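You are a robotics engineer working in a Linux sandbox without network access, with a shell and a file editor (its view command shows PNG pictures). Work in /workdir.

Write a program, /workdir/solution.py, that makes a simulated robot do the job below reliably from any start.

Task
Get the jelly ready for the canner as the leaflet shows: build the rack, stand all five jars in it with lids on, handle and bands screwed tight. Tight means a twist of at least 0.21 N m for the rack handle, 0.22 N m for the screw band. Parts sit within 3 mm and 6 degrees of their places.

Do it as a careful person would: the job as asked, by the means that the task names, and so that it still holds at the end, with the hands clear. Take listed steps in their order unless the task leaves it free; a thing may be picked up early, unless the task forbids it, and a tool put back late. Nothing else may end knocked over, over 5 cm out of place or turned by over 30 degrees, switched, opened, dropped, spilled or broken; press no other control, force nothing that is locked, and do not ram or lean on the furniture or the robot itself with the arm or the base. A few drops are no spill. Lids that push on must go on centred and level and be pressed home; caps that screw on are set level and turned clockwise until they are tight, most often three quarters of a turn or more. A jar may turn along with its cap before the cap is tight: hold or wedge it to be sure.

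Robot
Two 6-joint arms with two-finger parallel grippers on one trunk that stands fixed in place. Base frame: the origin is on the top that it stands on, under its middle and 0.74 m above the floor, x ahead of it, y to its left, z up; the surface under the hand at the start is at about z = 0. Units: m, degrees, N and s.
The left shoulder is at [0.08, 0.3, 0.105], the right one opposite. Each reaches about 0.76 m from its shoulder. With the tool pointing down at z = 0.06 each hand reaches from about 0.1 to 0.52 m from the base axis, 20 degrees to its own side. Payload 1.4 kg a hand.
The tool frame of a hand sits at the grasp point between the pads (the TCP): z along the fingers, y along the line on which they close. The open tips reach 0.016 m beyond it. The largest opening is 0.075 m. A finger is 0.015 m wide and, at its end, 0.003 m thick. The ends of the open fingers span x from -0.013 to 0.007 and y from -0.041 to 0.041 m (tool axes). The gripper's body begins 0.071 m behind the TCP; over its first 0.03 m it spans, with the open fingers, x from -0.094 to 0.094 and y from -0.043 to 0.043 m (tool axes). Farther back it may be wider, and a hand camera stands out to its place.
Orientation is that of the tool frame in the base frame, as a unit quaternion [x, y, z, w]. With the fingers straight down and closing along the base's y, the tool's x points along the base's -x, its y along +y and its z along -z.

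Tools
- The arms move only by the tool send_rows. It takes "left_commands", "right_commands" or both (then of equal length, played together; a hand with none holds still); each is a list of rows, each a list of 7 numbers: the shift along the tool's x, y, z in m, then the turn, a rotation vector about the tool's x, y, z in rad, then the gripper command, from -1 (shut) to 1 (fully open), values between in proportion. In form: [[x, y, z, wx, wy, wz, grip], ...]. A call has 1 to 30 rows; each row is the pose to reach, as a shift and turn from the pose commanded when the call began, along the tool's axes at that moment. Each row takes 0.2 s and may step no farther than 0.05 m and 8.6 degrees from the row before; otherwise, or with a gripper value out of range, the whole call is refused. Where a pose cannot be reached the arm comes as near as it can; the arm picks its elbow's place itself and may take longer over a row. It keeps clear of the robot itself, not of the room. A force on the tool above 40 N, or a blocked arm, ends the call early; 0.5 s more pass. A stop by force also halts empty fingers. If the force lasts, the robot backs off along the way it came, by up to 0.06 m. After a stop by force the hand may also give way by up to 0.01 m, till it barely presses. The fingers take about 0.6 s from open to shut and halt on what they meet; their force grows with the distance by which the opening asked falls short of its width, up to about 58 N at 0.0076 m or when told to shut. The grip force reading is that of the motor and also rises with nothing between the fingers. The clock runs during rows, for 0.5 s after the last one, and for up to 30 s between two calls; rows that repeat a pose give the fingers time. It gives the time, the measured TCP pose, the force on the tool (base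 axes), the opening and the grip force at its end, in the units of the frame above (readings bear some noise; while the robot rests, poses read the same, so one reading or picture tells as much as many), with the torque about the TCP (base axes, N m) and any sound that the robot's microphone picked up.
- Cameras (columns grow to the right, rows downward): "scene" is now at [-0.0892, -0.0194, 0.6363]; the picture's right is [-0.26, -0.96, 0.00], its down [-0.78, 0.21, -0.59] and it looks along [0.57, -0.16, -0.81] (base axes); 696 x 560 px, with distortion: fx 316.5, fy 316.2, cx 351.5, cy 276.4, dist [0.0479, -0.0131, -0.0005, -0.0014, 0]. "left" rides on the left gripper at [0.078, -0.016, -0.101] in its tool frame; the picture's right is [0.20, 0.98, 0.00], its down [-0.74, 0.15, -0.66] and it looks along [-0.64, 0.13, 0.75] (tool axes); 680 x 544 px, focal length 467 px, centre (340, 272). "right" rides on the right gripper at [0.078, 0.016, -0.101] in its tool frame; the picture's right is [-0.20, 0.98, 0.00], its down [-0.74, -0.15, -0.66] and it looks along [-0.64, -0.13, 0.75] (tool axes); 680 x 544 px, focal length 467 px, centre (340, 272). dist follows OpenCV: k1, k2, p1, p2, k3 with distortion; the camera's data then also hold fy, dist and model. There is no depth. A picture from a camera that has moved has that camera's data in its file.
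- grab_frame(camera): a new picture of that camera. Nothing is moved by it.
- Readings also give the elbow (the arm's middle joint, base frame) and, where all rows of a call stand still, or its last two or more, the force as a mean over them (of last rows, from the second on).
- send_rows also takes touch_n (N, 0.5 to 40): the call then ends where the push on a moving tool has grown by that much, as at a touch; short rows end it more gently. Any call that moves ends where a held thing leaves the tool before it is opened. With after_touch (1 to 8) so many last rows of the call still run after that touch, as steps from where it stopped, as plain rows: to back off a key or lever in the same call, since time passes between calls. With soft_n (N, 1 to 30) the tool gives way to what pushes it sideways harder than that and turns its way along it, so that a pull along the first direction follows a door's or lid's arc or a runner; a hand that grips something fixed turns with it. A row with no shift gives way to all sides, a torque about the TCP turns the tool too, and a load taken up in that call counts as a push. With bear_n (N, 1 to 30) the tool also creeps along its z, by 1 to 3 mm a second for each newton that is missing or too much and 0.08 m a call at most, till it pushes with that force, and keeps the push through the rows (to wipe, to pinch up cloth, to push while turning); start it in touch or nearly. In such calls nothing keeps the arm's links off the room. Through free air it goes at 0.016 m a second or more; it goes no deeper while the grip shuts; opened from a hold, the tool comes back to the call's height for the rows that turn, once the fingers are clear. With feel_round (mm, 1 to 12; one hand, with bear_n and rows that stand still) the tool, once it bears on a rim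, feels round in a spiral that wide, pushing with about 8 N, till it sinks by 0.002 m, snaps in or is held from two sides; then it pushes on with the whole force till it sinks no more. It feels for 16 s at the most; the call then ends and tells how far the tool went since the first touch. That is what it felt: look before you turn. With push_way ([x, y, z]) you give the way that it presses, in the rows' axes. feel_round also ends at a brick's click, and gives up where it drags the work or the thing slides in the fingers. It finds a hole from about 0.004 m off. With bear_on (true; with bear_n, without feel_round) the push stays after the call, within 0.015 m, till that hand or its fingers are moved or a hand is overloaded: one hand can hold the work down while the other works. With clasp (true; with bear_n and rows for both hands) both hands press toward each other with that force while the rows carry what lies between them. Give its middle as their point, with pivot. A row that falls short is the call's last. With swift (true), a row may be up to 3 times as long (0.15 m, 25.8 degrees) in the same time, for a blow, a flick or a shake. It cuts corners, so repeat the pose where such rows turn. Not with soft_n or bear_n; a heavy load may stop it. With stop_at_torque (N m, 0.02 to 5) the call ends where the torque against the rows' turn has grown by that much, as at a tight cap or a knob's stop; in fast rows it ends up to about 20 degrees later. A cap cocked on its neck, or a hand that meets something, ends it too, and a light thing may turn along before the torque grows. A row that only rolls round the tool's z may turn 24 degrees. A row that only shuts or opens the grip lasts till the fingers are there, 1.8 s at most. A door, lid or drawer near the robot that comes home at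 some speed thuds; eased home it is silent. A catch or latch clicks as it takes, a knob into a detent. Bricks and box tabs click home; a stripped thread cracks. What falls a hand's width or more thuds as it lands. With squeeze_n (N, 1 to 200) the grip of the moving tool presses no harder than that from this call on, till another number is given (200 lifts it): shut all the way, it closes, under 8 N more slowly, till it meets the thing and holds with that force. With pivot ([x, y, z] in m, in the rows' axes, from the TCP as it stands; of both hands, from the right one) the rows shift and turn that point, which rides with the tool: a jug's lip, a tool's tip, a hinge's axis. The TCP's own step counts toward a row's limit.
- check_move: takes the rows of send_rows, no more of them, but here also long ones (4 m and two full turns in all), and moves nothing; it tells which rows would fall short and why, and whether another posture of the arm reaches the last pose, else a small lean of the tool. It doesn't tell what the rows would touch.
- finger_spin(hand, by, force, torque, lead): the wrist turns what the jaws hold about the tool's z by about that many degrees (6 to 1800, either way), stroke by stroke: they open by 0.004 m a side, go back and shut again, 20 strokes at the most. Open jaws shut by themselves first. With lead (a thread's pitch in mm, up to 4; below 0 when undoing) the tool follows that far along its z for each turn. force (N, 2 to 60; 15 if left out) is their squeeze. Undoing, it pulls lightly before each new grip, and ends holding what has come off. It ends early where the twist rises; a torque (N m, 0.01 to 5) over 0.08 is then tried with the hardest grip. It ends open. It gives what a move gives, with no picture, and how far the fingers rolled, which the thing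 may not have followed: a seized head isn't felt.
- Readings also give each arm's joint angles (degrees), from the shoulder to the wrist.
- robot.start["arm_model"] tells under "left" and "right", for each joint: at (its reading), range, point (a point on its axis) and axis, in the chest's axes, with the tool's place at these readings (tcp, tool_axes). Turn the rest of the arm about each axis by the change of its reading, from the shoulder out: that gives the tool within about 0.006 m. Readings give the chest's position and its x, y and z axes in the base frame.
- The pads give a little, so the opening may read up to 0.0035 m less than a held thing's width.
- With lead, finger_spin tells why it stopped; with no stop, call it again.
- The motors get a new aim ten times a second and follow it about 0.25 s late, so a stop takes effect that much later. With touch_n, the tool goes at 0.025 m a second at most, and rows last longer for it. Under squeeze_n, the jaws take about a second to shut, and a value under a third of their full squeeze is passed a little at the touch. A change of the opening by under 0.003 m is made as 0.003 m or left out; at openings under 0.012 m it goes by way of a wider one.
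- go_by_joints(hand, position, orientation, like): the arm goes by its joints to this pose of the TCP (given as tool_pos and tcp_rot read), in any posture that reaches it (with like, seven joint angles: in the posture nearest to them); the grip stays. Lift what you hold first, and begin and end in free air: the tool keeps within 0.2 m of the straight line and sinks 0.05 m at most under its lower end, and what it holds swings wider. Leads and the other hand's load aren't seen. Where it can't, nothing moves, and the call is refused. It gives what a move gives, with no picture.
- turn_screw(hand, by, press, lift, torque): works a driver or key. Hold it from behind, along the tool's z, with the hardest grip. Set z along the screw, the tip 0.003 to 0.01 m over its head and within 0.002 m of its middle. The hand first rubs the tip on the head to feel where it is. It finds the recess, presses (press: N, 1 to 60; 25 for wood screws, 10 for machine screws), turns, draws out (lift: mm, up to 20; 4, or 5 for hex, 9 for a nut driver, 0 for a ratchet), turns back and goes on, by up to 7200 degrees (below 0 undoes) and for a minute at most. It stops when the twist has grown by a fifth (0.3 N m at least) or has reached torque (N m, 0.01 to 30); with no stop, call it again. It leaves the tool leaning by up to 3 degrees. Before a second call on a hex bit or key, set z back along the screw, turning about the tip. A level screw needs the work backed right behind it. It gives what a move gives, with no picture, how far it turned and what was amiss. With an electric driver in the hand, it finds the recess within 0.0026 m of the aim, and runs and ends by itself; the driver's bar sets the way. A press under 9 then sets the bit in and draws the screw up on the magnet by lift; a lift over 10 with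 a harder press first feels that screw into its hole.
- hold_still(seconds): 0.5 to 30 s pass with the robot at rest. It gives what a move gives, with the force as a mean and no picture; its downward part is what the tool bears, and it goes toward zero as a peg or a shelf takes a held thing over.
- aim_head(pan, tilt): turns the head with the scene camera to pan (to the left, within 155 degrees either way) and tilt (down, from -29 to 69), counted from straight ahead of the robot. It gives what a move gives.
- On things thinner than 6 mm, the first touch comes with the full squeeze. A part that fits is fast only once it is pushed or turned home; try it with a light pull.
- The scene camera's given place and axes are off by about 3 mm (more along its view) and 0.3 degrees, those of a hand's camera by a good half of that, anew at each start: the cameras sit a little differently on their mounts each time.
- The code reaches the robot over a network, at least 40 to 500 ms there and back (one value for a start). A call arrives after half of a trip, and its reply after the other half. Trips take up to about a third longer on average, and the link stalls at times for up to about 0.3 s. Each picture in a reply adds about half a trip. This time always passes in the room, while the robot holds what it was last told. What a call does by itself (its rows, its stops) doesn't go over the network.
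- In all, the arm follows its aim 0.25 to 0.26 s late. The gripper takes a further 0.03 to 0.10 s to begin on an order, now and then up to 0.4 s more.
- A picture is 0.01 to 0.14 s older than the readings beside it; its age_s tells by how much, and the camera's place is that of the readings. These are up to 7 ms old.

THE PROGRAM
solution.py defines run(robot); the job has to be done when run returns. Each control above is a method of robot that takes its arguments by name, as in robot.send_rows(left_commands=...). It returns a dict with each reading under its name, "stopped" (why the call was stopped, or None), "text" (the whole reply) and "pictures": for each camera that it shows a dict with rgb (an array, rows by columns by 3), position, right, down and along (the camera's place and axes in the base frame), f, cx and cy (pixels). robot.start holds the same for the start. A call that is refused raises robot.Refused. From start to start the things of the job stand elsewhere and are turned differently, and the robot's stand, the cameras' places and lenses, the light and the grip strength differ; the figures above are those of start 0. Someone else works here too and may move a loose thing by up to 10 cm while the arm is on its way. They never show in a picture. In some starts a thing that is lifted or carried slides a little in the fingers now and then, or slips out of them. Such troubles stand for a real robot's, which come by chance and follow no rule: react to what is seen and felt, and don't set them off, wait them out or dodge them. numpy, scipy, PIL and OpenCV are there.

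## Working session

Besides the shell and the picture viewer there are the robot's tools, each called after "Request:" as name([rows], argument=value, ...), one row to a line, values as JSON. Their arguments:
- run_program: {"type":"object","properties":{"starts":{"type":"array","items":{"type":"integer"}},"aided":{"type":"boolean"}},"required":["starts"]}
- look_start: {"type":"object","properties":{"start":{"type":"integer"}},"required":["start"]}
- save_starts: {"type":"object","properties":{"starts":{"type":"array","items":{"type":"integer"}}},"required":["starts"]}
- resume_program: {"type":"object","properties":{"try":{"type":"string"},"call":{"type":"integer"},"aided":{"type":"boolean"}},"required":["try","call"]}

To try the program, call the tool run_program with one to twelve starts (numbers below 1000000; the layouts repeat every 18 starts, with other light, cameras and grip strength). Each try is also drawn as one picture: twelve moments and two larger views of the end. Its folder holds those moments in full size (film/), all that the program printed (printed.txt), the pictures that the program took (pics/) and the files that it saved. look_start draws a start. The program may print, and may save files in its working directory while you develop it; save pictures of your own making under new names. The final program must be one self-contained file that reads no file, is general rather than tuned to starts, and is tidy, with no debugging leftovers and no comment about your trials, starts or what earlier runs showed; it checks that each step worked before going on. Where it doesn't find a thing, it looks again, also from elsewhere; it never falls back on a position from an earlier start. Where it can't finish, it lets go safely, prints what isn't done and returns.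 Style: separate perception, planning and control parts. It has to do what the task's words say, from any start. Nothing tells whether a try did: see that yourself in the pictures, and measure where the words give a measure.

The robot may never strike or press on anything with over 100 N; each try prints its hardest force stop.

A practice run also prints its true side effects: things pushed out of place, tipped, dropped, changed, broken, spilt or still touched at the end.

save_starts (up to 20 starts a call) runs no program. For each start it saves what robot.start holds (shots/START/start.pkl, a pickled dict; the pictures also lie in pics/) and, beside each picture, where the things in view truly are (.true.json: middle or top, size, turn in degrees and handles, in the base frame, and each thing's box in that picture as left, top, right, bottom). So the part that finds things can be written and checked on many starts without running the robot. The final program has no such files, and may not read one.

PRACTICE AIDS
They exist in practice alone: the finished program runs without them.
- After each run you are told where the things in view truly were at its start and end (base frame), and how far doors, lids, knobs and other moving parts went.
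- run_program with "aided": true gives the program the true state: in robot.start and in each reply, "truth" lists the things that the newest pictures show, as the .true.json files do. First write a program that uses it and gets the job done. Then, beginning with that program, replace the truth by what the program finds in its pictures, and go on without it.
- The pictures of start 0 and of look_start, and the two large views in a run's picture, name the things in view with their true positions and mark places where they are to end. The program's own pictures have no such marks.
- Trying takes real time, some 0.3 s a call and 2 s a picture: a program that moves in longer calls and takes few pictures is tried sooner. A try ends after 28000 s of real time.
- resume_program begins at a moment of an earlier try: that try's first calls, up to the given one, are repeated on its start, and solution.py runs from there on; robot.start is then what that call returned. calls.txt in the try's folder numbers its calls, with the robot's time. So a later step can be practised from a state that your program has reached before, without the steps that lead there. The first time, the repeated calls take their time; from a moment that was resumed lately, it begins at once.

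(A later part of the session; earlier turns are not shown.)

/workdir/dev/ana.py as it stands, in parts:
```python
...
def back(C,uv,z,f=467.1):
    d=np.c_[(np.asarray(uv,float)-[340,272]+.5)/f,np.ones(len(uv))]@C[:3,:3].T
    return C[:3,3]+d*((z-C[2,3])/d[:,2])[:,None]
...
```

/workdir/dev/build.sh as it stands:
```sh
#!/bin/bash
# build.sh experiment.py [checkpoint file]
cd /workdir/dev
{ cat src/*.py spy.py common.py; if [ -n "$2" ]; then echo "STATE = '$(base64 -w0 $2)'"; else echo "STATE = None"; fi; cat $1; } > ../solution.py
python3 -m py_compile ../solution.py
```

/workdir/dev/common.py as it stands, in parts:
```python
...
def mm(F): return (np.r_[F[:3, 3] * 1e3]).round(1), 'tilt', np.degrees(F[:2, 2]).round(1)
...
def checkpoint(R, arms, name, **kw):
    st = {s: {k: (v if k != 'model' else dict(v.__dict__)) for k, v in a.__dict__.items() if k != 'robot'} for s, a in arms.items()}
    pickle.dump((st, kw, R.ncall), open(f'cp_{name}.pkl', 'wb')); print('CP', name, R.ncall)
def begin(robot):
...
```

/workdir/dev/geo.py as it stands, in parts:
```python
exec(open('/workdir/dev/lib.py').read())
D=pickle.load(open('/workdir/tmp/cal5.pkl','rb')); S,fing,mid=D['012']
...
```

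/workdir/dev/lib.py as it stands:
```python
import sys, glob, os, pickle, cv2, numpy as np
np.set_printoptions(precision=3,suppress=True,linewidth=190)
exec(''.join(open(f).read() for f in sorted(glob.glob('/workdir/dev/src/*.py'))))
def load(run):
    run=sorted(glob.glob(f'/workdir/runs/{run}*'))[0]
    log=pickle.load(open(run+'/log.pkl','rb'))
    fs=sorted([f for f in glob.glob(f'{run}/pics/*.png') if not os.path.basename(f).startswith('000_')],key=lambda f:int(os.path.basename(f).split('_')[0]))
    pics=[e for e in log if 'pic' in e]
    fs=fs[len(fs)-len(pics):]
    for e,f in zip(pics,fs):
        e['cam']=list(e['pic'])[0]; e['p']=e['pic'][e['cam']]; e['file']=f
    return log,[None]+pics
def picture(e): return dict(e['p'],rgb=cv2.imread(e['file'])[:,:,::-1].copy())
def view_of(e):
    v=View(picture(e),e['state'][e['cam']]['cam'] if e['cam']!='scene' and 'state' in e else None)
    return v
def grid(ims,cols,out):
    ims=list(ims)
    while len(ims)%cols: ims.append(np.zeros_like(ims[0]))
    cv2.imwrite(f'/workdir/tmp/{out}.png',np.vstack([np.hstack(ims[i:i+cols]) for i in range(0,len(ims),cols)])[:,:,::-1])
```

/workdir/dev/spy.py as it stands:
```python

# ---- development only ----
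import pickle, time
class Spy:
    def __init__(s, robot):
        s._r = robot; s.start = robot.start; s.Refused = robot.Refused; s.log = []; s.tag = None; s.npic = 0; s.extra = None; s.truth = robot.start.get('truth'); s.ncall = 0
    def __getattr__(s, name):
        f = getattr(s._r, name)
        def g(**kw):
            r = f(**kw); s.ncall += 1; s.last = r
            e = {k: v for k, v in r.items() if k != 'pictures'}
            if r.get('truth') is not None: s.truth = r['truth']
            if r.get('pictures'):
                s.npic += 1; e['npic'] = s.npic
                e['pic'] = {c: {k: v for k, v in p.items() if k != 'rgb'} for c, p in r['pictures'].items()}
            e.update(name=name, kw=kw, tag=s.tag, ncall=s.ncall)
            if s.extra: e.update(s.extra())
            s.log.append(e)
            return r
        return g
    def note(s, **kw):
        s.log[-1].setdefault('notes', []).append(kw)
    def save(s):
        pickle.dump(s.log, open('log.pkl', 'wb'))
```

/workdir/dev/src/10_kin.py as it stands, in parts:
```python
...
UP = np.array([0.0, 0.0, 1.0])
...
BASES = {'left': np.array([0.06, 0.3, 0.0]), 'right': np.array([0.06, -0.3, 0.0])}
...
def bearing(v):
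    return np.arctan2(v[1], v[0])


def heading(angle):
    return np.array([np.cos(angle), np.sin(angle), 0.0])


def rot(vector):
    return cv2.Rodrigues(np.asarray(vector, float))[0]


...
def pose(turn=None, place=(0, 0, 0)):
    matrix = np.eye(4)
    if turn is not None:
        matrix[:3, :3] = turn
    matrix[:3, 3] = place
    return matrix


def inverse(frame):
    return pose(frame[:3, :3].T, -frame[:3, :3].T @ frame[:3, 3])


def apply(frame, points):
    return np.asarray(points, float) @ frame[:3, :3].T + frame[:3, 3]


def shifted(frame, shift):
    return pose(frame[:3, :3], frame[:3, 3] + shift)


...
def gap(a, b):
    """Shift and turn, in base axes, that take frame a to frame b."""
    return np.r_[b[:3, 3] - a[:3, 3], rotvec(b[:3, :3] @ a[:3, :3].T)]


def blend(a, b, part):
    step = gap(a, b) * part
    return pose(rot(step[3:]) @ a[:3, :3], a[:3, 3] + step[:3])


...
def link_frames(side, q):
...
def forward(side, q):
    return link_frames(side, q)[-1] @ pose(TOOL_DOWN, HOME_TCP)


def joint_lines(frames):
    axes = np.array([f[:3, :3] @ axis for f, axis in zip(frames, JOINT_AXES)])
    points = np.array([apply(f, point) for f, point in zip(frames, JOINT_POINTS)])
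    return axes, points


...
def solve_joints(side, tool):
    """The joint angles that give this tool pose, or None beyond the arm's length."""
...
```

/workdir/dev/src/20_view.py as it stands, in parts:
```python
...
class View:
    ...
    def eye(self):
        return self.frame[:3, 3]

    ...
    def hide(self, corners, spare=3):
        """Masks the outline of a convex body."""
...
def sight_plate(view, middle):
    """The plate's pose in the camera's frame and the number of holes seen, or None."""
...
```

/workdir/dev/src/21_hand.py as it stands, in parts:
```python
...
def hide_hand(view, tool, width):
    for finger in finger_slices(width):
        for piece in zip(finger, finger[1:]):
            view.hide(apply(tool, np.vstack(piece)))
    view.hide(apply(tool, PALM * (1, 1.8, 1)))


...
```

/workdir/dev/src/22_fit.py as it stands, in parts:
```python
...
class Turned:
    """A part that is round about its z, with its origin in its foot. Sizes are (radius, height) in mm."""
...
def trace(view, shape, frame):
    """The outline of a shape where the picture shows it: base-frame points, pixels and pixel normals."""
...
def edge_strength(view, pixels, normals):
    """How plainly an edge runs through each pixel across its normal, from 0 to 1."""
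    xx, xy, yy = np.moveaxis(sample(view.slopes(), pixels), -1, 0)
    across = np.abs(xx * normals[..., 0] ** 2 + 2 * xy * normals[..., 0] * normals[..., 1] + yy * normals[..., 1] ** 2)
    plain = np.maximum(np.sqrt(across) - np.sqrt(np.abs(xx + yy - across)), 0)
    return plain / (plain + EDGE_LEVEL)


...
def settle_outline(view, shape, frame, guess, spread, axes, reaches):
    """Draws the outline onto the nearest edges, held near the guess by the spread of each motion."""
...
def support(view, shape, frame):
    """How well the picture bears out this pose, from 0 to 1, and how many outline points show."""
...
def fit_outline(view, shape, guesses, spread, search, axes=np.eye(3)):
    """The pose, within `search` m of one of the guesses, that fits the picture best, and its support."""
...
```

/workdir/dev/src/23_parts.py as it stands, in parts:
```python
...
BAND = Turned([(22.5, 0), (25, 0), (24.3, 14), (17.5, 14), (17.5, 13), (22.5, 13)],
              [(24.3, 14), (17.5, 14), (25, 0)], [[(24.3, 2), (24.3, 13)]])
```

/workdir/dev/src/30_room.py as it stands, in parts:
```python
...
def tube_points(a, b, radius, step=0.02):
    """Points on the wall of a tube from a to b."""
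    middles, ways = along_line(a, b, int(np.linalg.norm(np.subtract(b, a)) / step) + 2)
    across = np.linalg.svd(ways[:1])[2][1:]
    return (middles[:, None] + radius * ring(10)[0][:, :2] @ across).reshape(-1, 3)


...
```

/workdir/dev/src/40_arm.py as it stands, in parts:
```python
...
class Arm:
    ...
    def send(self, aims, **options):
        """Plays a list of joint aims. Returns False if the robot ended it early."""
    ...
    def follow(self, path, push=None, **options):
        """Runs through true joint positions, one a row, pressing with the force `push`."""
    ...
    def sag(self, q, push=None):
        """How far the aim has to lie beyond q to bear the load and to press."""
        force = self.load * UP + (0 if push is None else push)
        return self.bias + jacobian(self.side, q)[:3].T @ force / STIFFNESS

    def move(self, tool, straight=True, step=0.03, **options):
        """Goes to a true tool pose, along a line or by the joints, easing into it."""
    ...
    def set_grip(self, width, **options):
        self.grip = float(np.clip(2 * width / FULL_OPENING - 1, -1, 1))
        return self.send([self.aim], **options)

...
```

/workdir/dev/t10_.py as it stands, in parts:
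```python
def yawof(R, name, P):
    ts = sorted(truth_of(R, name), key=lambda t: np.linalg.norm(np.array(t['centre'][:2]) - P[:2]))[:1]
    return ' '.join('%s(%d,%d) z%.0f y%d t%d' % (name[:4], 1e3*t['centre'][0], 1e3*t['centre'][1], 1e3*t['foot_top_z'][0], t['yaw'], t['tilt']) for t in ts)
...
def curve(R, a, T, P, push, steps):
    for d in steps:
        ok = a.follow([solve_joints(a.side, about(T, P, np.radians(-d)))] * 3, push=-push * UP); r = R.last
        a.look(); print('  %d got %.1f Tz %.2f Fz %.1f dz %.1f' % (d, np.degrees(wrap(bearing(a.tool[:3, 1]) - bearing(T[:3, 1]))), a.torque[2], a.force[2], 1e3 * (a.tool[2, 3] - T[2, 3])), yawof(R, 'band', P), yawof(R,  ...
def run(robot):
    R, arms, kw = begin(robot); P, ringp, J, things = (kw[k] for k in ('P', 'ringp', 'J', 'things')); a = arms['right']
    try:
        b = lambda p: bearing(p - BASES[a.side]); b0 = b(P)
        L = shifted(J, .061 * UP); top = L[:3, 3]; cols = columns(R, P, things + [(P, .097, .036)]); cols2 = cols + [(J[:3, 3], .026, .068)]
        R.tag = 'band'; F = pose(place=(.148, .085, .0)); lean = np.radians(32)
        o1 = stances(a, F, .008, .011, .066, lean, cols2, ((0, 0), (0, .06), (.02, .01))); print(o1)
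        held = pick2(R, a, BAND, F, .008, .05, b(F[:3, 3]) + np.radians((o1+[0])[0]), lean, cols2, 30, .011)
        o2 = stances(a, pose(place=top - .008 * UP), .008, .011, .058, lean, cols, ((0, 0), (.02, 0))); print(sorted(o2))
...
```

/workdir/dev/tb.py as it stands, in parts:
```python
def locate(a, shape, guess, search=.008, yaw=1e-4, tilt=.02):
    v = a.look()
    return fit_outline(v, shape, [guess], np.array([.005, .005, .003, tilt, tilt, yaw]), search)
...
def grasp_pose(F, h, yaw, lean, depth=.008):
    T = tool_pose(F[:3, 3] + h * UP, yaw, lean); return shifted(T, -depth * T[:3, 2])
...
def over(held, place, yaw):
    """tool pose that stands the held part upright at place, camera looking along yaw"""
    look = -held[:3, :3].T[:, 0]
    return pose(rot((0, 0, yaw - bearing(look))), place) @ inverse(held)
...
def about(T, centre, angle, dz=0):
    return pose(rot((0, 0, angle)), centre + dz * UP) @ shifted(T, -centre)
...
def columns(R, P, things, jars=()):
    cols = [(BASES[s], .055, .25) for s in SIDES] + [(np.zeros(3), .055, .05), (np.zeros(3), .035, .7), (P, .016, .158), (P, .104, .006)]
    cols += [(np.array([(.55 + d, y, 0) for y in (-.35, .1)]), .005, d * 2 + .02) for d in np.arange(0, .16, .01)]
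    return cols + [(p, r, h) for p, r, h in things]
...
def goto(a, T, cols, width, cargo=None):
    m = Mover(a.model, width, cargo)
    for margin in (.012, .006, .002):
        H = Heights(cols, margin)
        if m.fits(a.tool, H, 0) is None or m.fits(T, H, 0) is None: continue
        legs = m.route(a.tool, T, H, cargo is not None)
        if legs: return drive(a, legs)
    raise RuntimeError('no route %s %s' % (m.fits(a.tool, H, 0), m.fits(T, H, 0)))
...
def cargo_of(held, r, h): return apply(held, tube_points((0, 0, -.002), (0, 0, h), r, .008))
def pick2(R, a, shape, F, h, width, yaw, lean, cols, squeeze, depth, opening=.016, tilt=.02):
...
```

View /workdir/tmp/out.png

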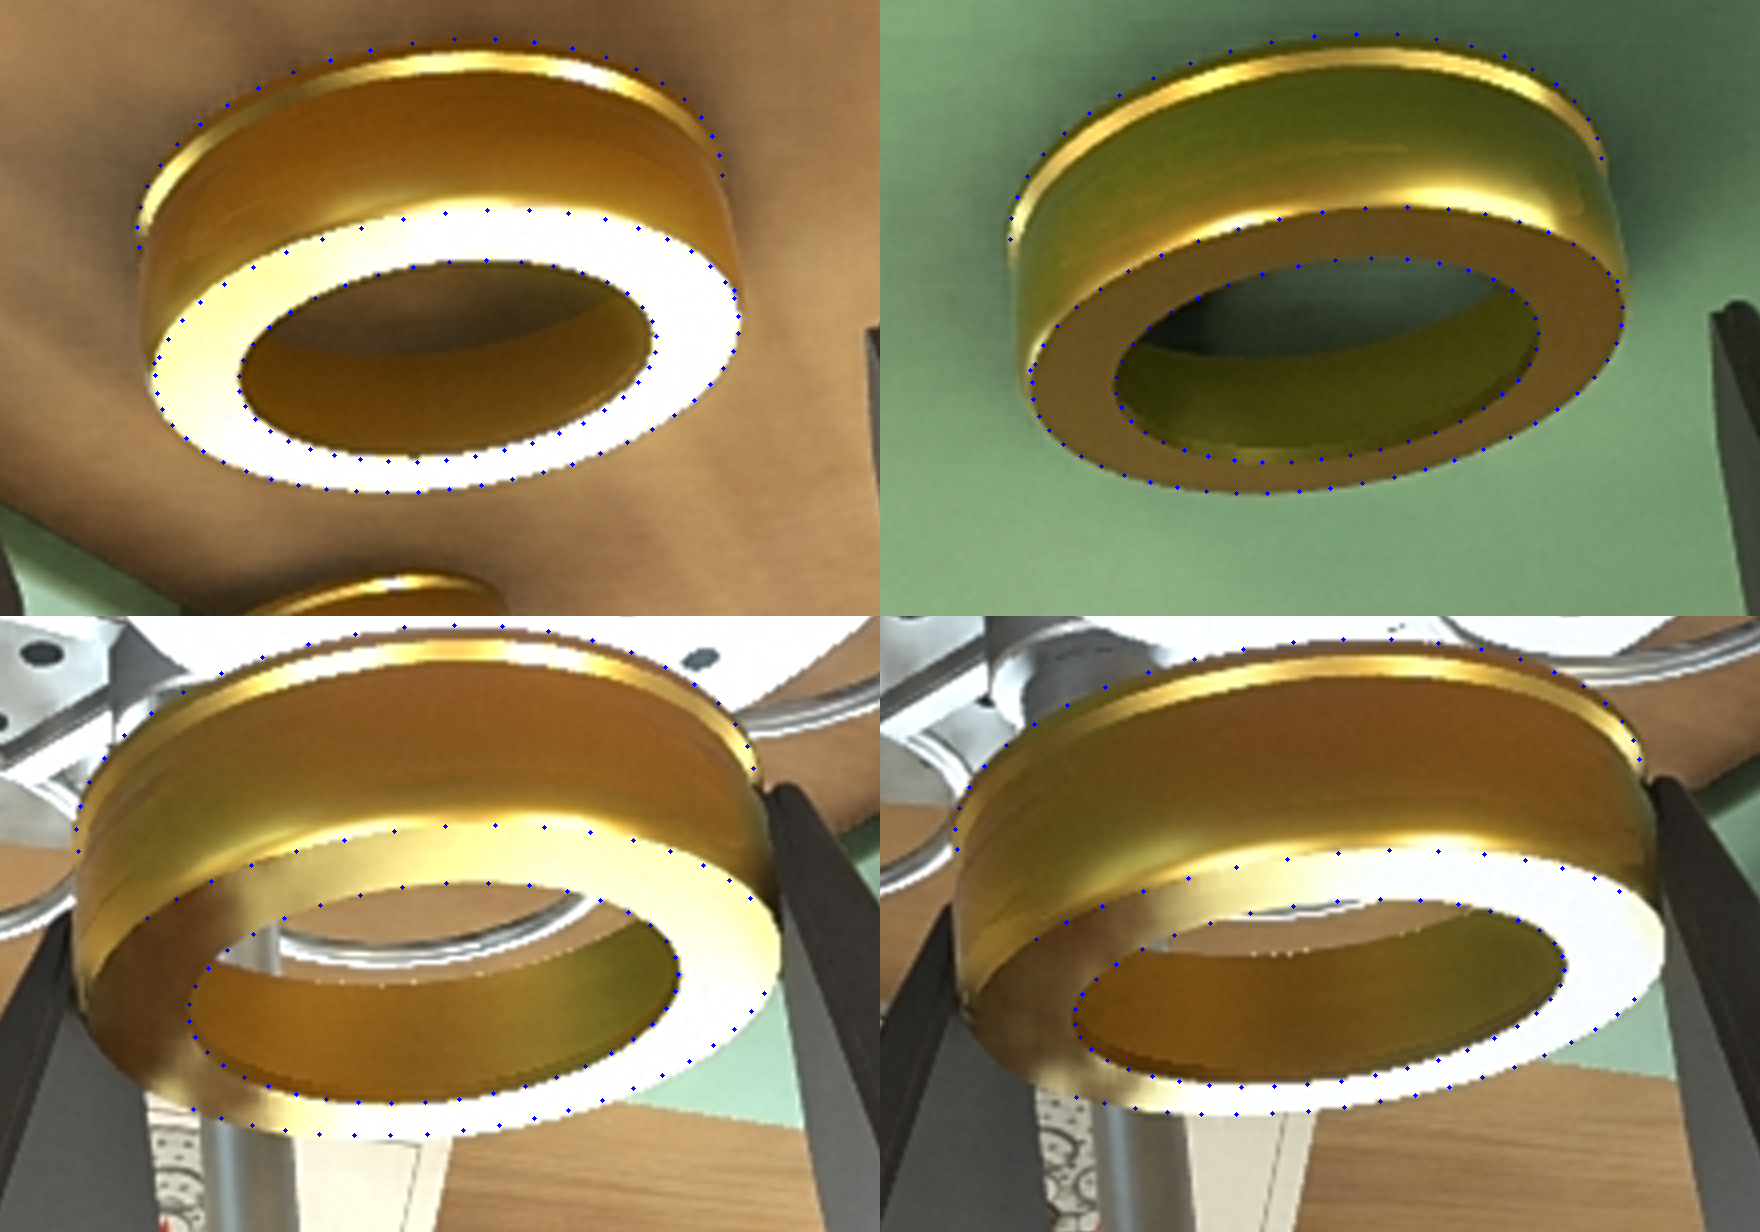

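```bash
cd /workdir; cat > /tmp/v.py <<'EOF'
exec(open('/workdir/dev/lib.py').read())
V=[]
for run,idx,g in (('028',2,(.1454,.087,.001)),('025',4,(.2617,-.414,.007)),('025',3,(.2617,-.414,.007))):
    log,pics=load(run); v=view_of(pics[idx]); hide_hand(v,pics[idx]['state']['right']['tool'],pics[idx]['state']['right']['width'])
    F,s=fit_outline(v,BAND,[pose(place=g)],np.array([.005,.005,.003,.02,.02,1e-4]),.008); V.append((v,F))
for run,idx in (('028',4),('025',6),('028',5),('025',5)):
    log,pics=load(run); e=pics[idx]; v=view_of(e); T=e['state']['right']['tool']; hide_hand(v,T,e['state']['right']['width'])
    g=pose(place=apply(T,(0,0,.011))-.008*UP)
    F,s=fit_outline(v,BAND,[g],np.array([.005,.005,.003,.1,.1,1e-4]),.008); V.append((v,F)); print(np.degrees(F[:2,2]),s)
def scan(name,f,vals):
    print(name,vals)
    for v,F in V:
        row=[]
        for x in vals:
            sh=f(x); _,px,n=trace(v,sh,F); row.append(edge_strength(v,px[None],n[None]).mean() if len(px) else 0)
        print('  ',np.round(row,2))
solid=lambda r:[(r,0),(25,0),(24.3,14),(17.5,14),(17.5,13),(r,13)]
scan('inner',lambda r:Turned(solid(r),[(r,0)]),np.arange(22,24.6,.25))
scan('bead z',lambda z:Turned([(22.5,0),(24.3,0),(24.3,14),(17.5,14),(17.5,13),(22.5,13)],[(25,z)]),np.arange(-.6,3,.25))
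scan('wall',lambda r:Turned([(22.5,0),(24.,0),(24.,14),(17.5,14),(17.5,13),(22.5,13)],[],[[(r,3),(r,12)]]),np.arange(24,25.6,.15))
EOF
python3 /tmp/v.py
```

```text
[-2.569 -2.159] 0.7080580830415235
[ 0.175 -0.32 ] 0.7760296362548407
[0.206 1.895] 0.4037541401264416
[ 0.171 -0.246] 0.8918995845470554
inner [22.   22.25 22.5  22.75 23.   23.25 23.5  23.75 24.   24.25 24.5 ]
   [0.35 0.37 0.4  0.43 0.46 0.47 0.39 0.38 0.37 0.39 0.45]
   [0.31 0.38 0.43 0.54 0.58 0.57 0.51 0.51 0.44 0.46 0.55]
   [0.3  0.37 0.43 0.53 0.56 0.52 0.56 0.54 0.54 0.44 0.57]
   [0.41 0.36 0.32 0.33 0.41 0.5  0.56 0.54 0.6  0.61 0.66]
   [0.49 0.6  0.72 0.77 0.8  0.74 0.65 0.6  0.5  0.55 0.59]
   [0.51 0.47 0.44 0.41 0.37 0.33 0.29 0.28 0.27 0.39 0.44]
   [0.42 0.52 0.56 0.6  0.66 0.67 0.58 0.63 0.61 0.66 0.67]
bead z [-0.6  -0.35 -0.1   0.15  0.4   0.65  0.9   1.15  1.4   1.65  1.9   2.15  2.4   2.65  2.9 ]
   [0.51 0.6  0.64 0.67 0.68 0.68 0.68 0.68 0.64 0.51 0.35 0.5  0.61 0.65 0.65]
   [0.53 0.63 0.69 0.71 0.73 0.75 0.78 0.78 0.76 0.69 0.47 0.53 0.65 0.71 0.73]
   [0.63 0.69 0.73 0.73 0.74 0.75 0.76 0.76 0.74 0.69 0.56 0.57 0.66 0.69 0.73]
   [0.52 0.73 0.8  0.81 0.76 0.74 0.73 0.69 0.6  0.37 0.22 0.45 0.65 0.74 0.74]
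   [0.53 0.71 0.78 0.77 0.74 0.69 0.68 0.67 0.54 0.27 0.25 0.59 0.71 0.74 0.7 ]
   [0.56 0.62 0.67 0.67 0.65 0.58 0.47 0.39 0.36 0.29 0.28 0.29 0.24 0.19 0.19]
   [0.52 0.68 0.73 0.73 0.71 0.71 0.77 0.78 0.72 0.57 0.22 0.51 0.75 0.8  0.8 ]
wall [24.   24.15 24.3  24.45 24.6  24.75 24.9  25.05 25.2  25.35 25.5 ]
   [0.48 0.52 0.54 0.56 0.56 0.53 0.54 0.54 0.52 0.44 0.33]
   [0.4  0.44 0.49 0.52 0.59 0.61 0.6  0.6  0.6  0.58 0.53]
   [0.48 0.51 0.57 0.6  0.61 0.61 0.61 0.62 0.62 0.61 0.58]
   [0.57 0.58 0.56 0.54 0.54 0.55 0.57 0.52 0.34 0.04 0.  ]
   [0 0 0 0 0 0 0 0 0 0 0]
   [0 0 0 0 0 0 0 0 0 0 0]
   [0 0 0 0 0 0 0 0 0 0 0]
```

```bash
cd /workdir; python3 - <<'EOF'
s=open('dev/src/23_parts.py').read()
s=s[:s.index('BAND =')]+'''BAND = Turned([(23, 0), (25, 0), (24.7, 3), (24.7, 13.4), (24.3, 14), (17.5, 14), (17.5, 13), (23, 13)],
              [(24.3, 14), (17.5, 14), (25, 0.1), (24.8, 2.7), (23, 0)], [[(24.7, 3), (24.7, 12)]])
'''
open('dev/src/23_parts.py','w').write(s)
EOF
cat >> dev/lib.py <<'EOF'
def show(v,items,Z=3,S=110,c=None,asp=.7):
    P=[trace(v,sh,F)[1] for sh,F in items]; c=np.vstack(P).mean(0).round() if c is None else np.array(c)
    im=cv2.warpAffine(v.rgb,np.array([[Z,0,-Z*(c[0]-S)+(Z-1)/2],[0,Z,-Z*(c[1]-S*asp)+(Z-1)/2]],float),(int(2*S*Z),int(2*asp*S*Z)),flags=cv2.INTER_CUBIC)
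    for px,col in zip(P,((0,0,255),(0,255,0),(255,0,255),(0,255,255))*9):
        for p in px: cv2.circle(im,tuple(((p-(c-(S,S*asp)))*Z+(Z-1)/2).round().astype(int)),2 if Z>2 else 1,col,-1)
    return im
def hview(e):
    v=view_of(e); st=e['state'][e['cam']]; hide_hand(v,st['tool'],st['width']); return v,st['tool']
EOF
cat > /tmp/v.py <<'EOF'
exec(open('/workdir/dev/lib.py').read())
import time
LJ=Turned([(0, 3.4), (23.2, 3.4), (23.2, 40.6), (17.45, 47.7), (17.45, 53.6), (17.45,62),(22,62),(22,63.3),(0, 63.3)],
             [(23.2, 3.4), (23.2, 40.6), (26, 2.2),(22,62),(22,63.3),(8,63.3)],
             [[(23.2, 3.4), (23.2, 40.6)], [(26, 1), (26, 40.6)], [(23.2, 40.6), (17.45, 47.7)]])
ims=[]
for run,idx in (('028',4),('028',5),('028',6),('028',12),('025',5),('025',6)):
    log,pics=load(run); e=pics[idx]; v,T=hview(e)
    g=pose(place=apply(T,(0,0,.011))-.008*UP); t=time.time()
    gs=[g@pose(place=.008*UP)@pose(rot(a*T[:3,1]))@pose(place=-.008*UP) for a in (-.15,-.075,0,.075,.15)]
    F,s=fit_outline(v,BAND,gs,np.array([.003,.003,.003,.08,.08,1e-4]),.005); t=time.time()-t
    v2,_=hview(e); v2.hide(apply(F, tube_points((0, 0, -.002), (0, 0, .016), .0255)))
    J,s2=fit_outline(v2,LJ,[pose(place=(.2775,-.149,.007))],np.array([.003,.003,.002,.02,.02,1e-4]),.004)
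    tb=[t for t in e['truth'] if 'band' in t['name'] and t['centre'][2]>.04]; tj=[t for t in e['truth'] if 'jelly' in t['name'] and t['centre'][1]<0]
    print(run,idx,'band',apply(F,.007*UP)*1e3,np.degrees(F[:2,2]),round(s,2),'jar',apply(J,.031*UP)*1e3,np.degrees(J[:2,2]),round(s2,2),'rel',(apply(F,.007*UP)-apply(J,.031*UP))*1e3, [(np.subtract(b['centre'],tj[0]['centre'])*1e3,b['tilt']) for b in tb],round(t,2))
    im=show(v,[(BAND,F),(LJ,J)],Z=2,S=160,asp=1); ims.append(im)
grid(ims,3,'out')
print(tb,tj)
EOF
python3 /tmp/v.py
```

```text
028 4 band [ 275.934 -149.58   102.008] [-3.106 -2.778] 0.75 jar [ 277.186 -149.028   37.524] [-0.288 -0.11 ] 0.58 rel [-1.252 -0.552 64.484] [(array([-3., -2., 66.]), 4)] 0.33
028 5 band [ 275.582 -150.839   79.853] [-3.612 -2.944] 0.72 jar [ 277.186 -148.58    38.861] [ 0.167 -0.044] 0.72 rel [-1.604 -2.259 40.993] [(array([-4., -4., 43.]), 4)] 0.3
028 6 band [ 278.275 -149.753   71.613] [-6.878 -8.265] 0.76 jar [ 278.074 -147.875   38.029] [ 0.188 -0.101] 0.67 rel [ 0.201 -1.878 33.584] [(array([-2., -2., 36.]), 11)] 0.29
028 12 band [ 277.001 -150.238   67.994] [-0.974  0.838] 0.76 jar [ 275.684 -150.108   37.692] [-0.03   0.476] 0.58 rel [ 1.316 -0.13  30.302] [(array([-1.,  0., 33.]), 1)] 0.49
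025 5 band [ 257.116 -408.446   41.778] [ 0.127 -0.231] 0.85 jar [ 277.5 -149.    38. ] [0. 0.] 0.0 rel [ -20.384 -259.446    3.778] [] 0.25
025 6 band [ 279.281 -149.968  104.085] [-0.109 -0.434] 0.79 jar [ 276.962 -149.448   37.748] [-0.149 -0.005] 0.59 rel [ 2.319 -0.52  66.337] [] 0.35
[] [{'name': 'small jelly jar', 'centre': [0.28, -0.15, 0.037], 'size': [0.052, 0.052, 0.062], 'yaw': -101.0, 'tilt': 0, 'foot_top_z': [0.006, 0.068]}]
```

View /workdir/tmp/out.png

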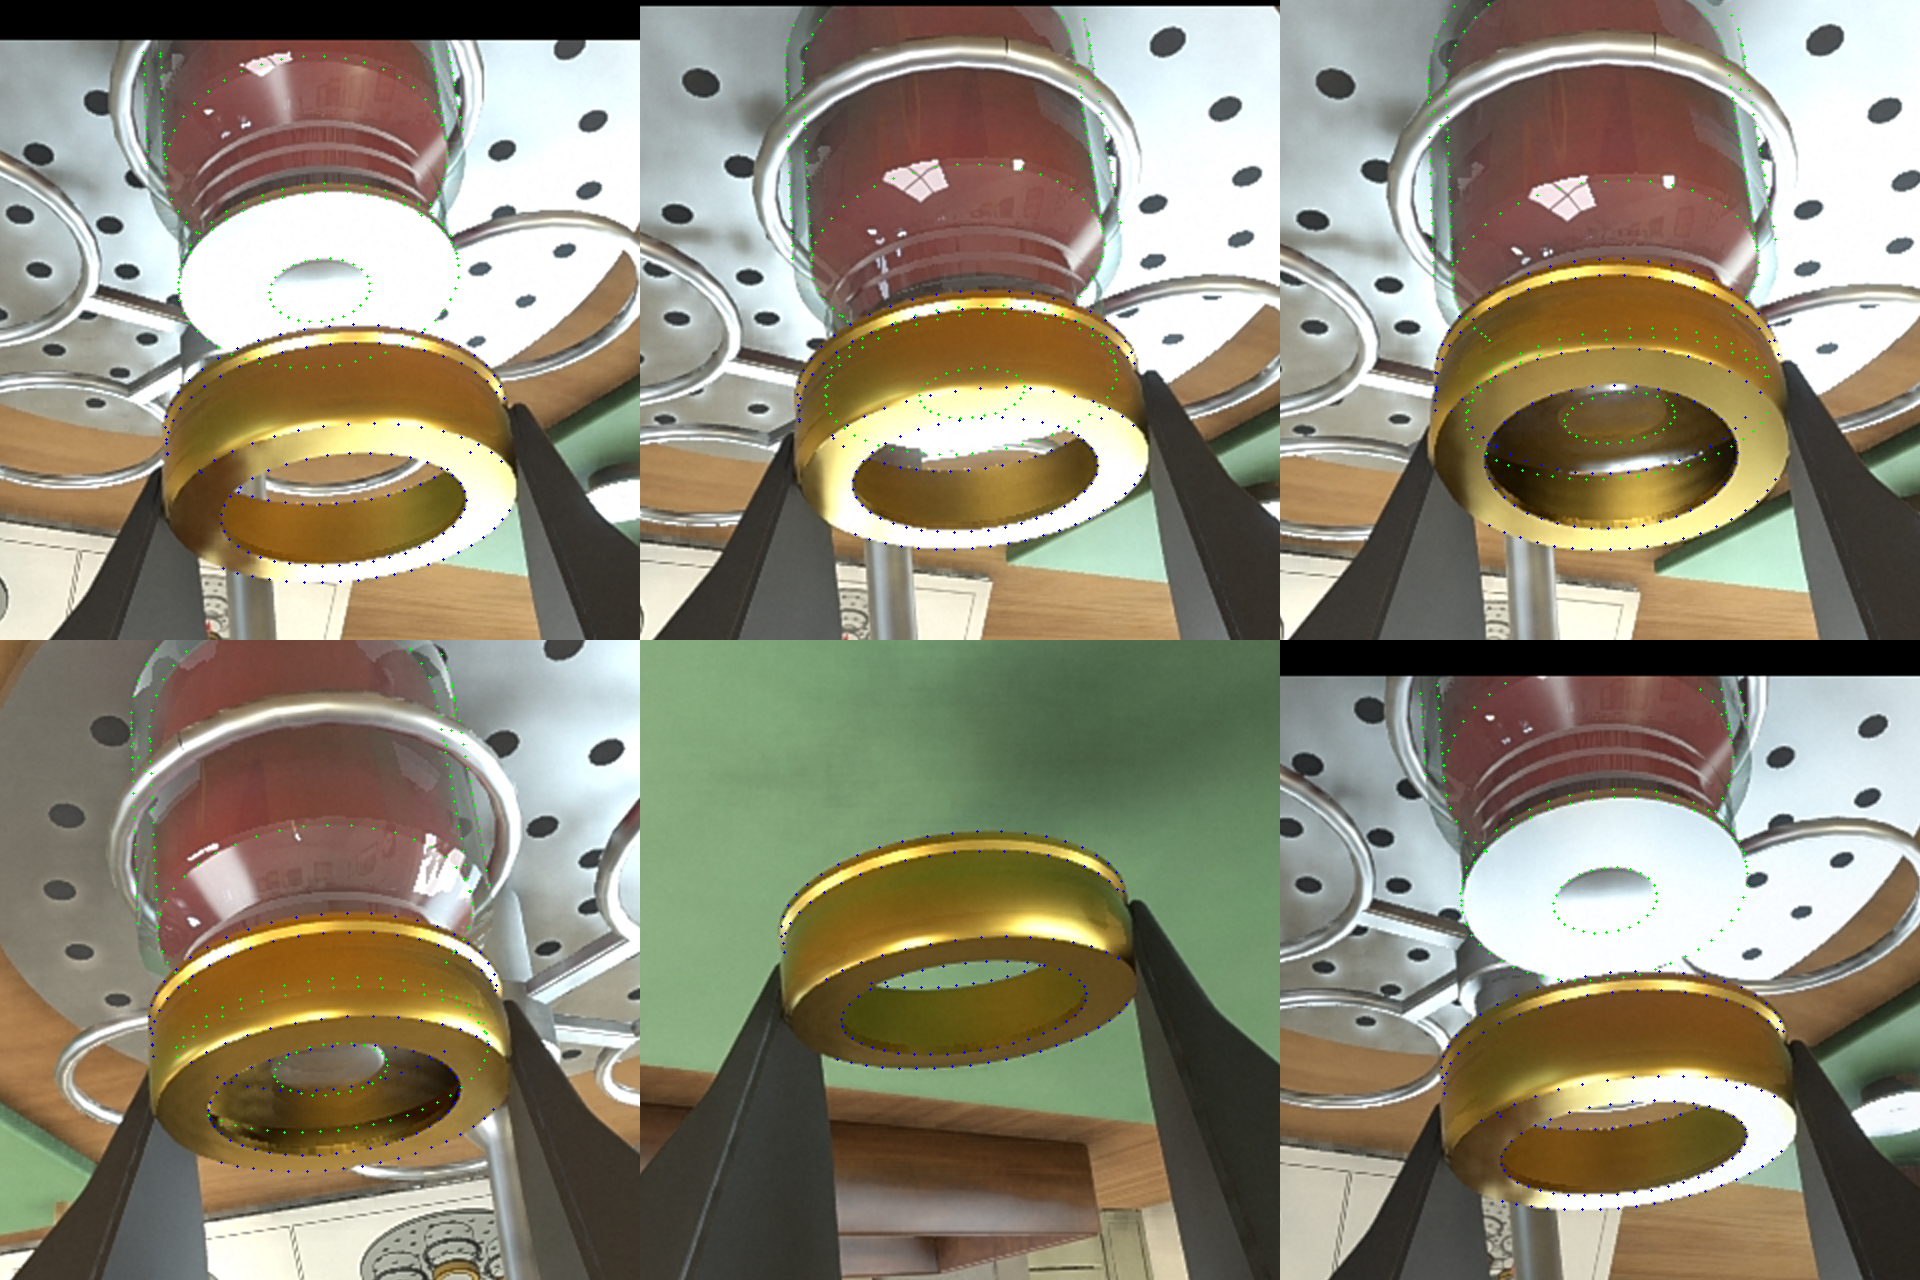

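```bash
cd /workdir; cat > /tmp/v.py <<'EOF'
exec(open('/workdir/dev/lib.py').read())
LJ=Turned([(0, 3.4), (23.2, 3.4), (23.2, 40.6), (17.45, 47.7), (17.45, 53.6), (17.45,62),(22,62),(22,63.3),(0, 63.3)],
             [(23.2, 3.4), (23.2, 40.6), (26, 2.2),(22,62),(22,63.3),(8,63.3)],
             [[(23.2, 3.4), (23.2, 40.6)], [(26, 1), (26, 40.6)], [(23.2, 40.6), (17.45, 47.7)]])
for run,idx in (('028',4),('028',5),('028',6),('028',7),('028',9),('028',10),('028',11),('028',12),('025',6),('029',1),('029',3)):
    log,pics=load(run); e=pics[idx]; v,T=hview(e)
    r=sight_plate(v,np.array([.342,-.128,0]))
    if not r: print(run,idx,'no plate'); continue
    seen=v.frame@r[0]
    if idx==4: print([ (t['name'],t['size']) for t in e['truth']])
    g=pose(place=apply(T,(0,0,.011))-.008*UP)
    gs=[g@pose(place=.008*UP)@pose(rot(a*T[:3,1]))@pose(place=-.008*UP) for a in (-.15,-.075,0,.075,.15)]
    F,s=fit_outline(v,BAND,gs,np.array([.003,.003,.003,.08,.08,1e-4]),.005)
    v2,_=hview(e); v2.hide(apply(F, tube_points((0, 0, -.002), (0, 0, .016), .0255)))
    J,s2=fit_outline(v2,LJ,[pose(place=(.2775,-.149,.007))],np.array([.003,.003,.002,.02,.02,1e-4]),.004)
    tp=[t for t in e['truth'] if 'plate' in t['name']][0]
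    tb=[t for t in e['truth'] if 'band' in t['name'] and t['centre'][2]>.04]; tj=[t for t in e['truth'] if 'jelly' in t['name'] and t['centre'][1]<0]
    lev=pose(rot((0,0,bearing(seen[:3,0]))),np.r_[tp['centre'][:2],.006])@inverse(seen)
    print(run,idx,r[1],'plate',seen[:3,3]*1e3,np.degrees(seen[:2,2]),'band err',[(apply(lev@F,.007*UP)-b['centre'])*1e3 for b in tb],'jar err',(apply(lev@J,.031*UP)-tj[0]['centre'])*1e3,round(s,2),round(s2,2))
EOF
python3 /tmp/v.py
```

```text
[('canning rack plate', [0.208, 0.208, 0.053]), ('rack spacer', [0.02, 0.02, 0.026]), ('jar divider', [0.188, 0.183, 0.014]), ('small jelly jar', [0.052, 0.052, 0.062]), ('flat jar lid', [0.044, 0.044, 0.004]), ('small jelly jar', [0.052, 0.052, 0.062]), ('flat jar lid', [0.044, 0.044, 0.004]), ('small jelly jar', [0.052, 0.052, 0.062]), ('flat jar lid', [0.044, 0.044, 0.004]), ('small jelly jar', [0.052, 0.052, 0.062]), ('flat jar lid', [0.044, 0.044, 0.004]), ('small jelly jar', [0.052, 0.052, 0.062]), ('flat jar lid', [0.044, 0.044, 0.004]), ('rack handle', [0.032, 0.032, 0.112]), ('screw band', [0.05, 0.05, 0.014]), ('screw band', [0.05, 0.05, 0.014])]
028 4 20 plate [ 341.049 -128.276    6.087] [ 0.142 -0.   ] band err [array([ 1.647,  1.696, -1.242])] jar err [0.059 0.248 0.278] 0.75 0.58
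028 5 23 plate [ 341.109 -127.551    6.912] [-0.005 -0.126] band err [array([ 2.48 ,  1.873, -1.001])] jar err [0.08  0.042 1.001] 0.72 0.72
028 6 22 plate [ 340.214 -128.513    5.608] [ 0.194 -0.007] band err [array([ 1.837,  0.769, -1.203])] jar err [-0.25   0.642  1.212] 0.76 0.67
028 7 22 plate [ 339.972 -128.639    5.269] [0.273 0.064] band err [array([ 1.861,  1.249, -1.349])] jar err [-0.339  0.67   1.395] 0.77 0.64
028 9 25 plate [ 339.905 -128.454    5.308] [ 0.211 -0.04 ] band err [array([ 2.818,  1.184, -1.576])] jar err [0.46  0.622 0.001] 0.73 0.53
028 10 25 plate [ 340.    -128.53     5.298] [ 0.252 -0.063] band err [array([ 2.286,  0.023, -1.579])] jar err [0.943 0.607 0.031] 0.76 0.56
028 11 20 plate [ 340.02  -128.5      5.274] [ 0.234 -0.052] band err [array([ 2.183,  0.478, -1.5  ])] jar err [ 0.107  0.162 -0.995] 0.74 0.47
028 12 16 plate [ 340.196 -128.298    5.426] [ 0.202 -0.058] band err [array([ 2.584,  0.123, -1.633])] jar err [0.375 0.222 1.061] 0.76 0.58
025 6 19 plate [ 341.063 -128.529    6.09 ] [ 0.168 -0.027] band err [] jar err [-0.193  0.095  0.48 ] 0.79 0.59
029 1 25 plate [ 340.283 -128.901    5.023] [0.262 0.106] band err [array([ 1.428,  0.896, -1.009])] jar err [0.626 0.072 1.79 ] 0.71 0.59
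029 3 23 plate [ 340.567 -129.083    5.112] [0.196 0.039] band err [array([ 2.098,  0.05 , -0.718])] jar err [-0.969  0.134  1.375] 0.78 0.47
```

```bash
cd /workdir; cat > /tmp/v.py <<'EOF'
exec(open('/workdir/dev/lib.py').read())
D=[]
for run,idx in (('028',4),('028',5),('028',6),('028',7),('028',9),('028',10),('028',11),('028',12),('029',1),('029',3)):
    log,pics=load(run); e=pics[idx]; v,T=hview(e)
    r=sight_plate(v,np.array([.342,-.128,0])); seen=v.frame@r[0]
    g=pose(place=apply(T,(0,0,.011))-.008*UP)
    gs=[g@pose(place=.008*UP)@pose(rot(a*T[:3,1]))@pose(place=-.008*UP) for a in (-.15,-.075,0,.075,.15)]
    F,s=fit_outline(v,BAND,gs,np.array([.003,.003,.003,.08,.08,1e-4]),.005)
    tp=[t for t in e['truth'] if 'plate' in t['name']][0]
    tb=[t for t in e['truth'] if 'band' in t['name'] and t['centre'][2]>.04][0]
    lev=pose(rot((0,0,bearing(seen[:3,0]))),np.r_[tp['centre'][:2],.006])@inverse(seen)
    c=apply(inverse(lev),tb['centre']); D.append((v,F,c))
    print(np.linalg.norm(apply(F,.007*UP)-v.eye)/np.linalg.norm(c-v.eye),end=' ')
k=1/np.mean([np.linalg.norm(apply(F,.007*UP)-v.eye)/np.linalg.norm(c-v.eye) for v,F,c in D]); print('\nscale',k)
def mk(p):
    r1,r2,H,r3,z3,r4,r5,z5,rw=p
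    return Turned([(r4,0),(r3,0),(rw,3),(rw,H-.6),(r1,H),(r2,H),(r2,H-1),(r4,H-1)],[(r1,H),(r2,H),(r3,z3),(r5,z5),(r4,0)],[[(rw,3),(rw,12)]])
p=np.array([24.3,17.5,14,25,.1,23,24.8,2.7,24.7])*k
Fs=[shifted(F,(F[:3,3]-v.eye)*(k-1)) for v,F,c in D]
def score(p,refit=True):
    sh=mk(p); tot=0
    for i,(v,_,c) in enumerate(D):
        F=settle_outline(v,sh,Fs[i],Fs[i],np.array([.003,.003,.003,.08,.08,1e-4]),np.eye(3),(2,2))
        tot+=support(v,sh,F)[0]
    return tot/len(D)
best=score(p); print(best)
for it in range(2):
  for j in (1,2,3,4,5,6,7,8):
    for d in (-.2,.2):
        while True:
            q=p.copy(); q[j]+=d/(1+it); s=score(q)
            if s>best+1e-3: best,p=s,q
            else: break
  print(p,best)
sh=mk(p)
for i,(v,_,c) in enumerate(D):
    F=settle_outline(v,sh,Fs[i],Fs[i],np.array([.003,.003,.003,.08,.08,1e-4]),np.eye(3),(3,2,2)); print((apply(F,p[2]/2000*UP)-c)*1e3,np.degrees(F[:2,2]))
EOF
python3 /tmp/v.py
```

```text
1.019578296546923 1.0240628364959297 1.017071042312734 1.0195054525901692 1.0257192017893513 1.0207734714485035 1.0195993471649385 1.0225347471173432 1.014208227531478 1.016133990519104 
scale 0.9804703432671287
0.7628281694887531
[23.825 17.158 13.527 24.512  0.098 22.351 24.316  2.447 24.618] 0.7741719993517094
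[23.825 17.058 13.427 24.612  0.098 22.351 24.216  2.347 24.618] 0.7958176777802145
[-0.608 -0.004  0.143] [-3.059 -2.583]
[0.149 0.138 0.447] [-3.478 -2.834]
[-0.508 -0.86   0.359] [-6.807 -8.583]
[-0.809 -0.202  0.205] [-7.879 -7.128]
[-0.22   0.542  0.073] [-2.055  0.505]
[-0.58  -0.144 -0.033] [-1.565  1.029]
[-0.591  0.748  0.015] [-0.939  1.014]
[-0.294  0.814 -0.048] [-0.755  0.814]
[-0.564 -0.071  0.056] [-3.048 -2.796]
[-0.439  0.066  0.645] [-4.869 -2.017]
```

```bash
cd /workdir/dev; python3 - <<'EOF'
s=open('src/23_parts.py').read()
s=s[:s.index('BAND =')]+'''LIDDED_JAR = Turned([(0, 3.4), (23.2, 3.4), (23.2, 40.6), (17.45, 47.7), (17.45, 62), (22, 62), (22, 63.3), (0, 63.3)],
                    [(23.2, 3.4), (23.2, 40.6), (26, 2.2), (22, 62), (22, 63.3), (8, 63.3)],
                    [[(23.2, 3.4), (23.2, 40.6)], [(26, 1), (26, 40.6)], [(23.2, 40.6), (17.45, 47.7)]])
BAND = Turned([(22.4, 0), (24.6, 0), (24.5, 12.8), (23.85, 13.5), (17.1, 13.5), (17.1, 12.5), (22.4, 12.5)],
              [(23.85, 13.5), (17.1, 13.5), (24.6, 0.1), (24.25, 2.35), (22.4, 0)], [[(24.55, 3), (24.55, 12)]])
'''
open('src/23_parts.py','w').write(s)
s=open('t10_.py').read()
head=s[:s.index('def run(robot)')]
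open('t12_.py','w').write(head+'''
def in_hand2(a, shape, held, v):
    T = a.tool; c = apply(T, (0, 0, .011))
    gs = [pose(rot(t * T[:3, 1]), c) @ shifted(T @ held, -c) for t in (0, -.08, .08)]
    F, s = fit_outline(v, shape, gs, np.array([.003, .001, .003, .03, .08, .03]), .005, T[:3, :3])
    return inverse(T) @ F, s
def landing(a, q, held, z):
    q = q.copy()
    for _ in range(3):
        p = (forward(a.side, q) @ held)[:3, 3]; q[1] += (p[2] - z) / np.hypot(*(p - BASES[a.side])[:2] - .02 * heading(q[0])[:2])
    return q, (forward(a.side, q) @ held)
def rest_aim(a): return a.read + a.sag(a.q)
def trim(a, held, goal, tol=.0003):
    centre = rest_aim(a); lead = np.zeros(6); n = 0
    for it in range(10):
        q, F = landing(a, a.q, held, goal[2]); miss = (goal - F[:3, 3])[:2]
        axes, points = joint_lines(link_frames(a.side, q)); C = np.cross(axes, F[:3, 3] - points)[:, :2]
        side = np.array([-C[5, 1], C[5, 0]]) / np.linalg.norm(C[5]); j = 3 + int(abs(C[4] @ side) > .8 * abs(C[3] @ side))
        coarse = abs(miss @ side) > tol * (1 + it / 8)
        js = [j, 5] if coarse else [5]
        dq = np.linalg.lstsq(C[js].T, miss, rcond=None)[0]
        if not coarse and abs(dq[0]) * np.linalg.norm(C[5]) < tol * .8: break
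        want = a.read.copy(); want[js] += dq
        end = rest_aim(a); end[js] += dq + a.friction[js] * .8 + lead[js]; back = end.copy(); back[js] -= np.radians(2.2)
        a.send([back, back, (back + end) / 2, end]); a.ways[js] = 1; n += 1
        lead[js] += (want - a.read)[js] / (it + 1.5)
    return n, miss * 1e3
def descend(a, held, z0, z1):
    base = rest_aim(a); q0 = a.q; out = []
    zs = np.arange(z0, z1 - 1e-4, -.0015)
    for k, z in enumerate(zs):
        aim = base.copy(); aim[1] += landing(a, q0, held, z)[0][1] - q0[1] + a.friction[1]
        a.send([a.aim + (aim - a.aim) * t for t in ((.3, .6, .8, .93, 1) if k == 0 else (1,))]); a.ways[1] = 1
        lag = ((a.tool @ held)[2, 3] - z) * 1e3; out.append(lag)
        if k and lag - out[0] > 2.8: break
    return np.array(out)
def tilted(T, centre, axis, angle, shift): return pose(rot(axis * angle), centre + shift) @ shifted(T, -centre)
def run(robot):
    R, arms, kw = begin(robot); P, ringp, J, things = (kw[k] for k in ('P', 'ringp', 'J', 'things')); a = arms['right']
    try:
        b = lambda p: bearing(p - BASES[a.side]); b0 = b(P)
        top = apply(J, (0, 0, .0633)); cols = columns(R, P, things + [(P, .097, .036)]); cols2 = cols + [(J[:3, 3], .026, .068)]
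        R.tag = 'band'; F = pose(place=(.148, .085, .0)); lean = np.radians(32)
        held = pick2(R, a, BAND, F, .007, .05, b(F[:3, 3]), lean, cols2, 40, .008)
        yaw = b(top) + np.radians(-5); out = heading(yaw); left = np.cross(UP, out)
        goto(a, over(held, top + .03 * UP, yaw), cols2, .05, cargo_of(held, .025, .014))
        def look():
            nonlocal held, J, top
            v = a.look(); held, s = in_hand2(a, BAND, held, v); v.hide(apply(a.tool @ held, tube_points((0, 0, -.002), (0, 0, .016), .0255)))
            J2, s2 = fit_outline(v, LIDDED_JAR, [pose(place=J[:3, 3] * (1, 1, 0) + .006 * UP)], np.array([.003, .003, .001, .01, .01, 1e-4]), .005)
            if s2 > .4: J = J2
            top = apply(J, (0, 0, .0633)); return '%.2f %.2f' % (s, s2)
        look()
        for mode, ox, oy in [('p', 0, 0), ('p', .7, 0), ('p', -.7, 0), ('p', 0, .7), ('p', 0, -.7), ('p', 1.3, 0), ('p', 0, -1.3), ('p', -1.3, 0), ('t', 0, 0), ('t', 1.5, 0), ('t', -1.5, 0), ('t', 0, 1.5), ('t', 0, -1.5), ('p', 0, 0), ('p', 0, 0), ('p', 0, 0)]:
            q = solve_joints(a.side, over(held, top, yaw)); a.move(forward(a.side, landing(a, q, held, top[2] + .022)[0]), step=.015)
            s = look(); goal = top + (out * ox + left * oy) / 1000
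            if mode == 'p':
                n, miss = trim(a, held, goal); lag = descend(a, held, top[2] + .002, top[2] - .006)
            else:
                T = over(held, goal, yaw); th = np.radians(9); n = miss = lag = None
                keys = [tilted(T, goal, left, -th, -out * .0025 + .008 * UP), tilted(T, goal, left, -th, -out * .0025 + .0008 * UP), tilted(T, goal, left, -th, out * .0025 + .0005 * UP), shifted(T, out * .002 - .003 * UP), shifted(T, -.006 * UP)]
                a.move(keys[0], step=.01); a.follow([solve_joints(a.side, blend(k0, k1, t)) for k0, k1 in zip(keys, keys[1:]) for t in (.25, .5, .75, 1)])
            e = ((a.tool @ held)[:3, 3] - top) * 1e3; a.look()
            print(mode, ox, oy, s, n, miss, lag, 'end', e, yawof(R, 'band', top), yawof(R, 'lid', top))
            if mode == 'p' and ox == oy == 0 and R.ncall > 330 and e[2] < -4: break
            a.move(shifted(a.tool, .012 * UP), step=.006)
        else: return
        checkpoint(R, arms, 'band', P=P, ringp=ringp, J=J, things=things, held=held)
        curve(R, a, a.tool, top, 6, (0, 20, 40))
        for push in (12, 12, 20, 20, 30, 30, 30, 30):
            a.follow([a.q], push=np.zeros(3)); a.set_grip(.058)
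            T = a.tool; a.follow([solve_joints(a.side, about(T, top, t)) for t in np.linspace(0, b(top) + np.radians(15) - bearing(-T[:3, 0]), 9)[1:]])
            F, s = locate(a, BAND, pose(place=top - .008 * UP))
            if s < .5 or np.linalg.norm(F[:2, 3] - top[:2]) > .006: print('lost', s); return
            top = F[:3, 3] + .008 * UP
            G = grasp_pose(F, .007, b(top) + np.radians(15), lean, .008); a.move(G, step=.01); e = gap(G, a.tool)[:3] * 1e3
            a.set_grip(0, squeeze_n=40); print('push', push, 'w', a.width, e, *mm(F))
            curve(R, a, a.tool, top, push, (0, 30, 60))
    finally:
        R.save()
''')
EOF
cat tb.py t12_.py > t12.py; ./build.sh t12.py ../runs/023_start2/cp_lid.pkl
```

```text
(no output)
```

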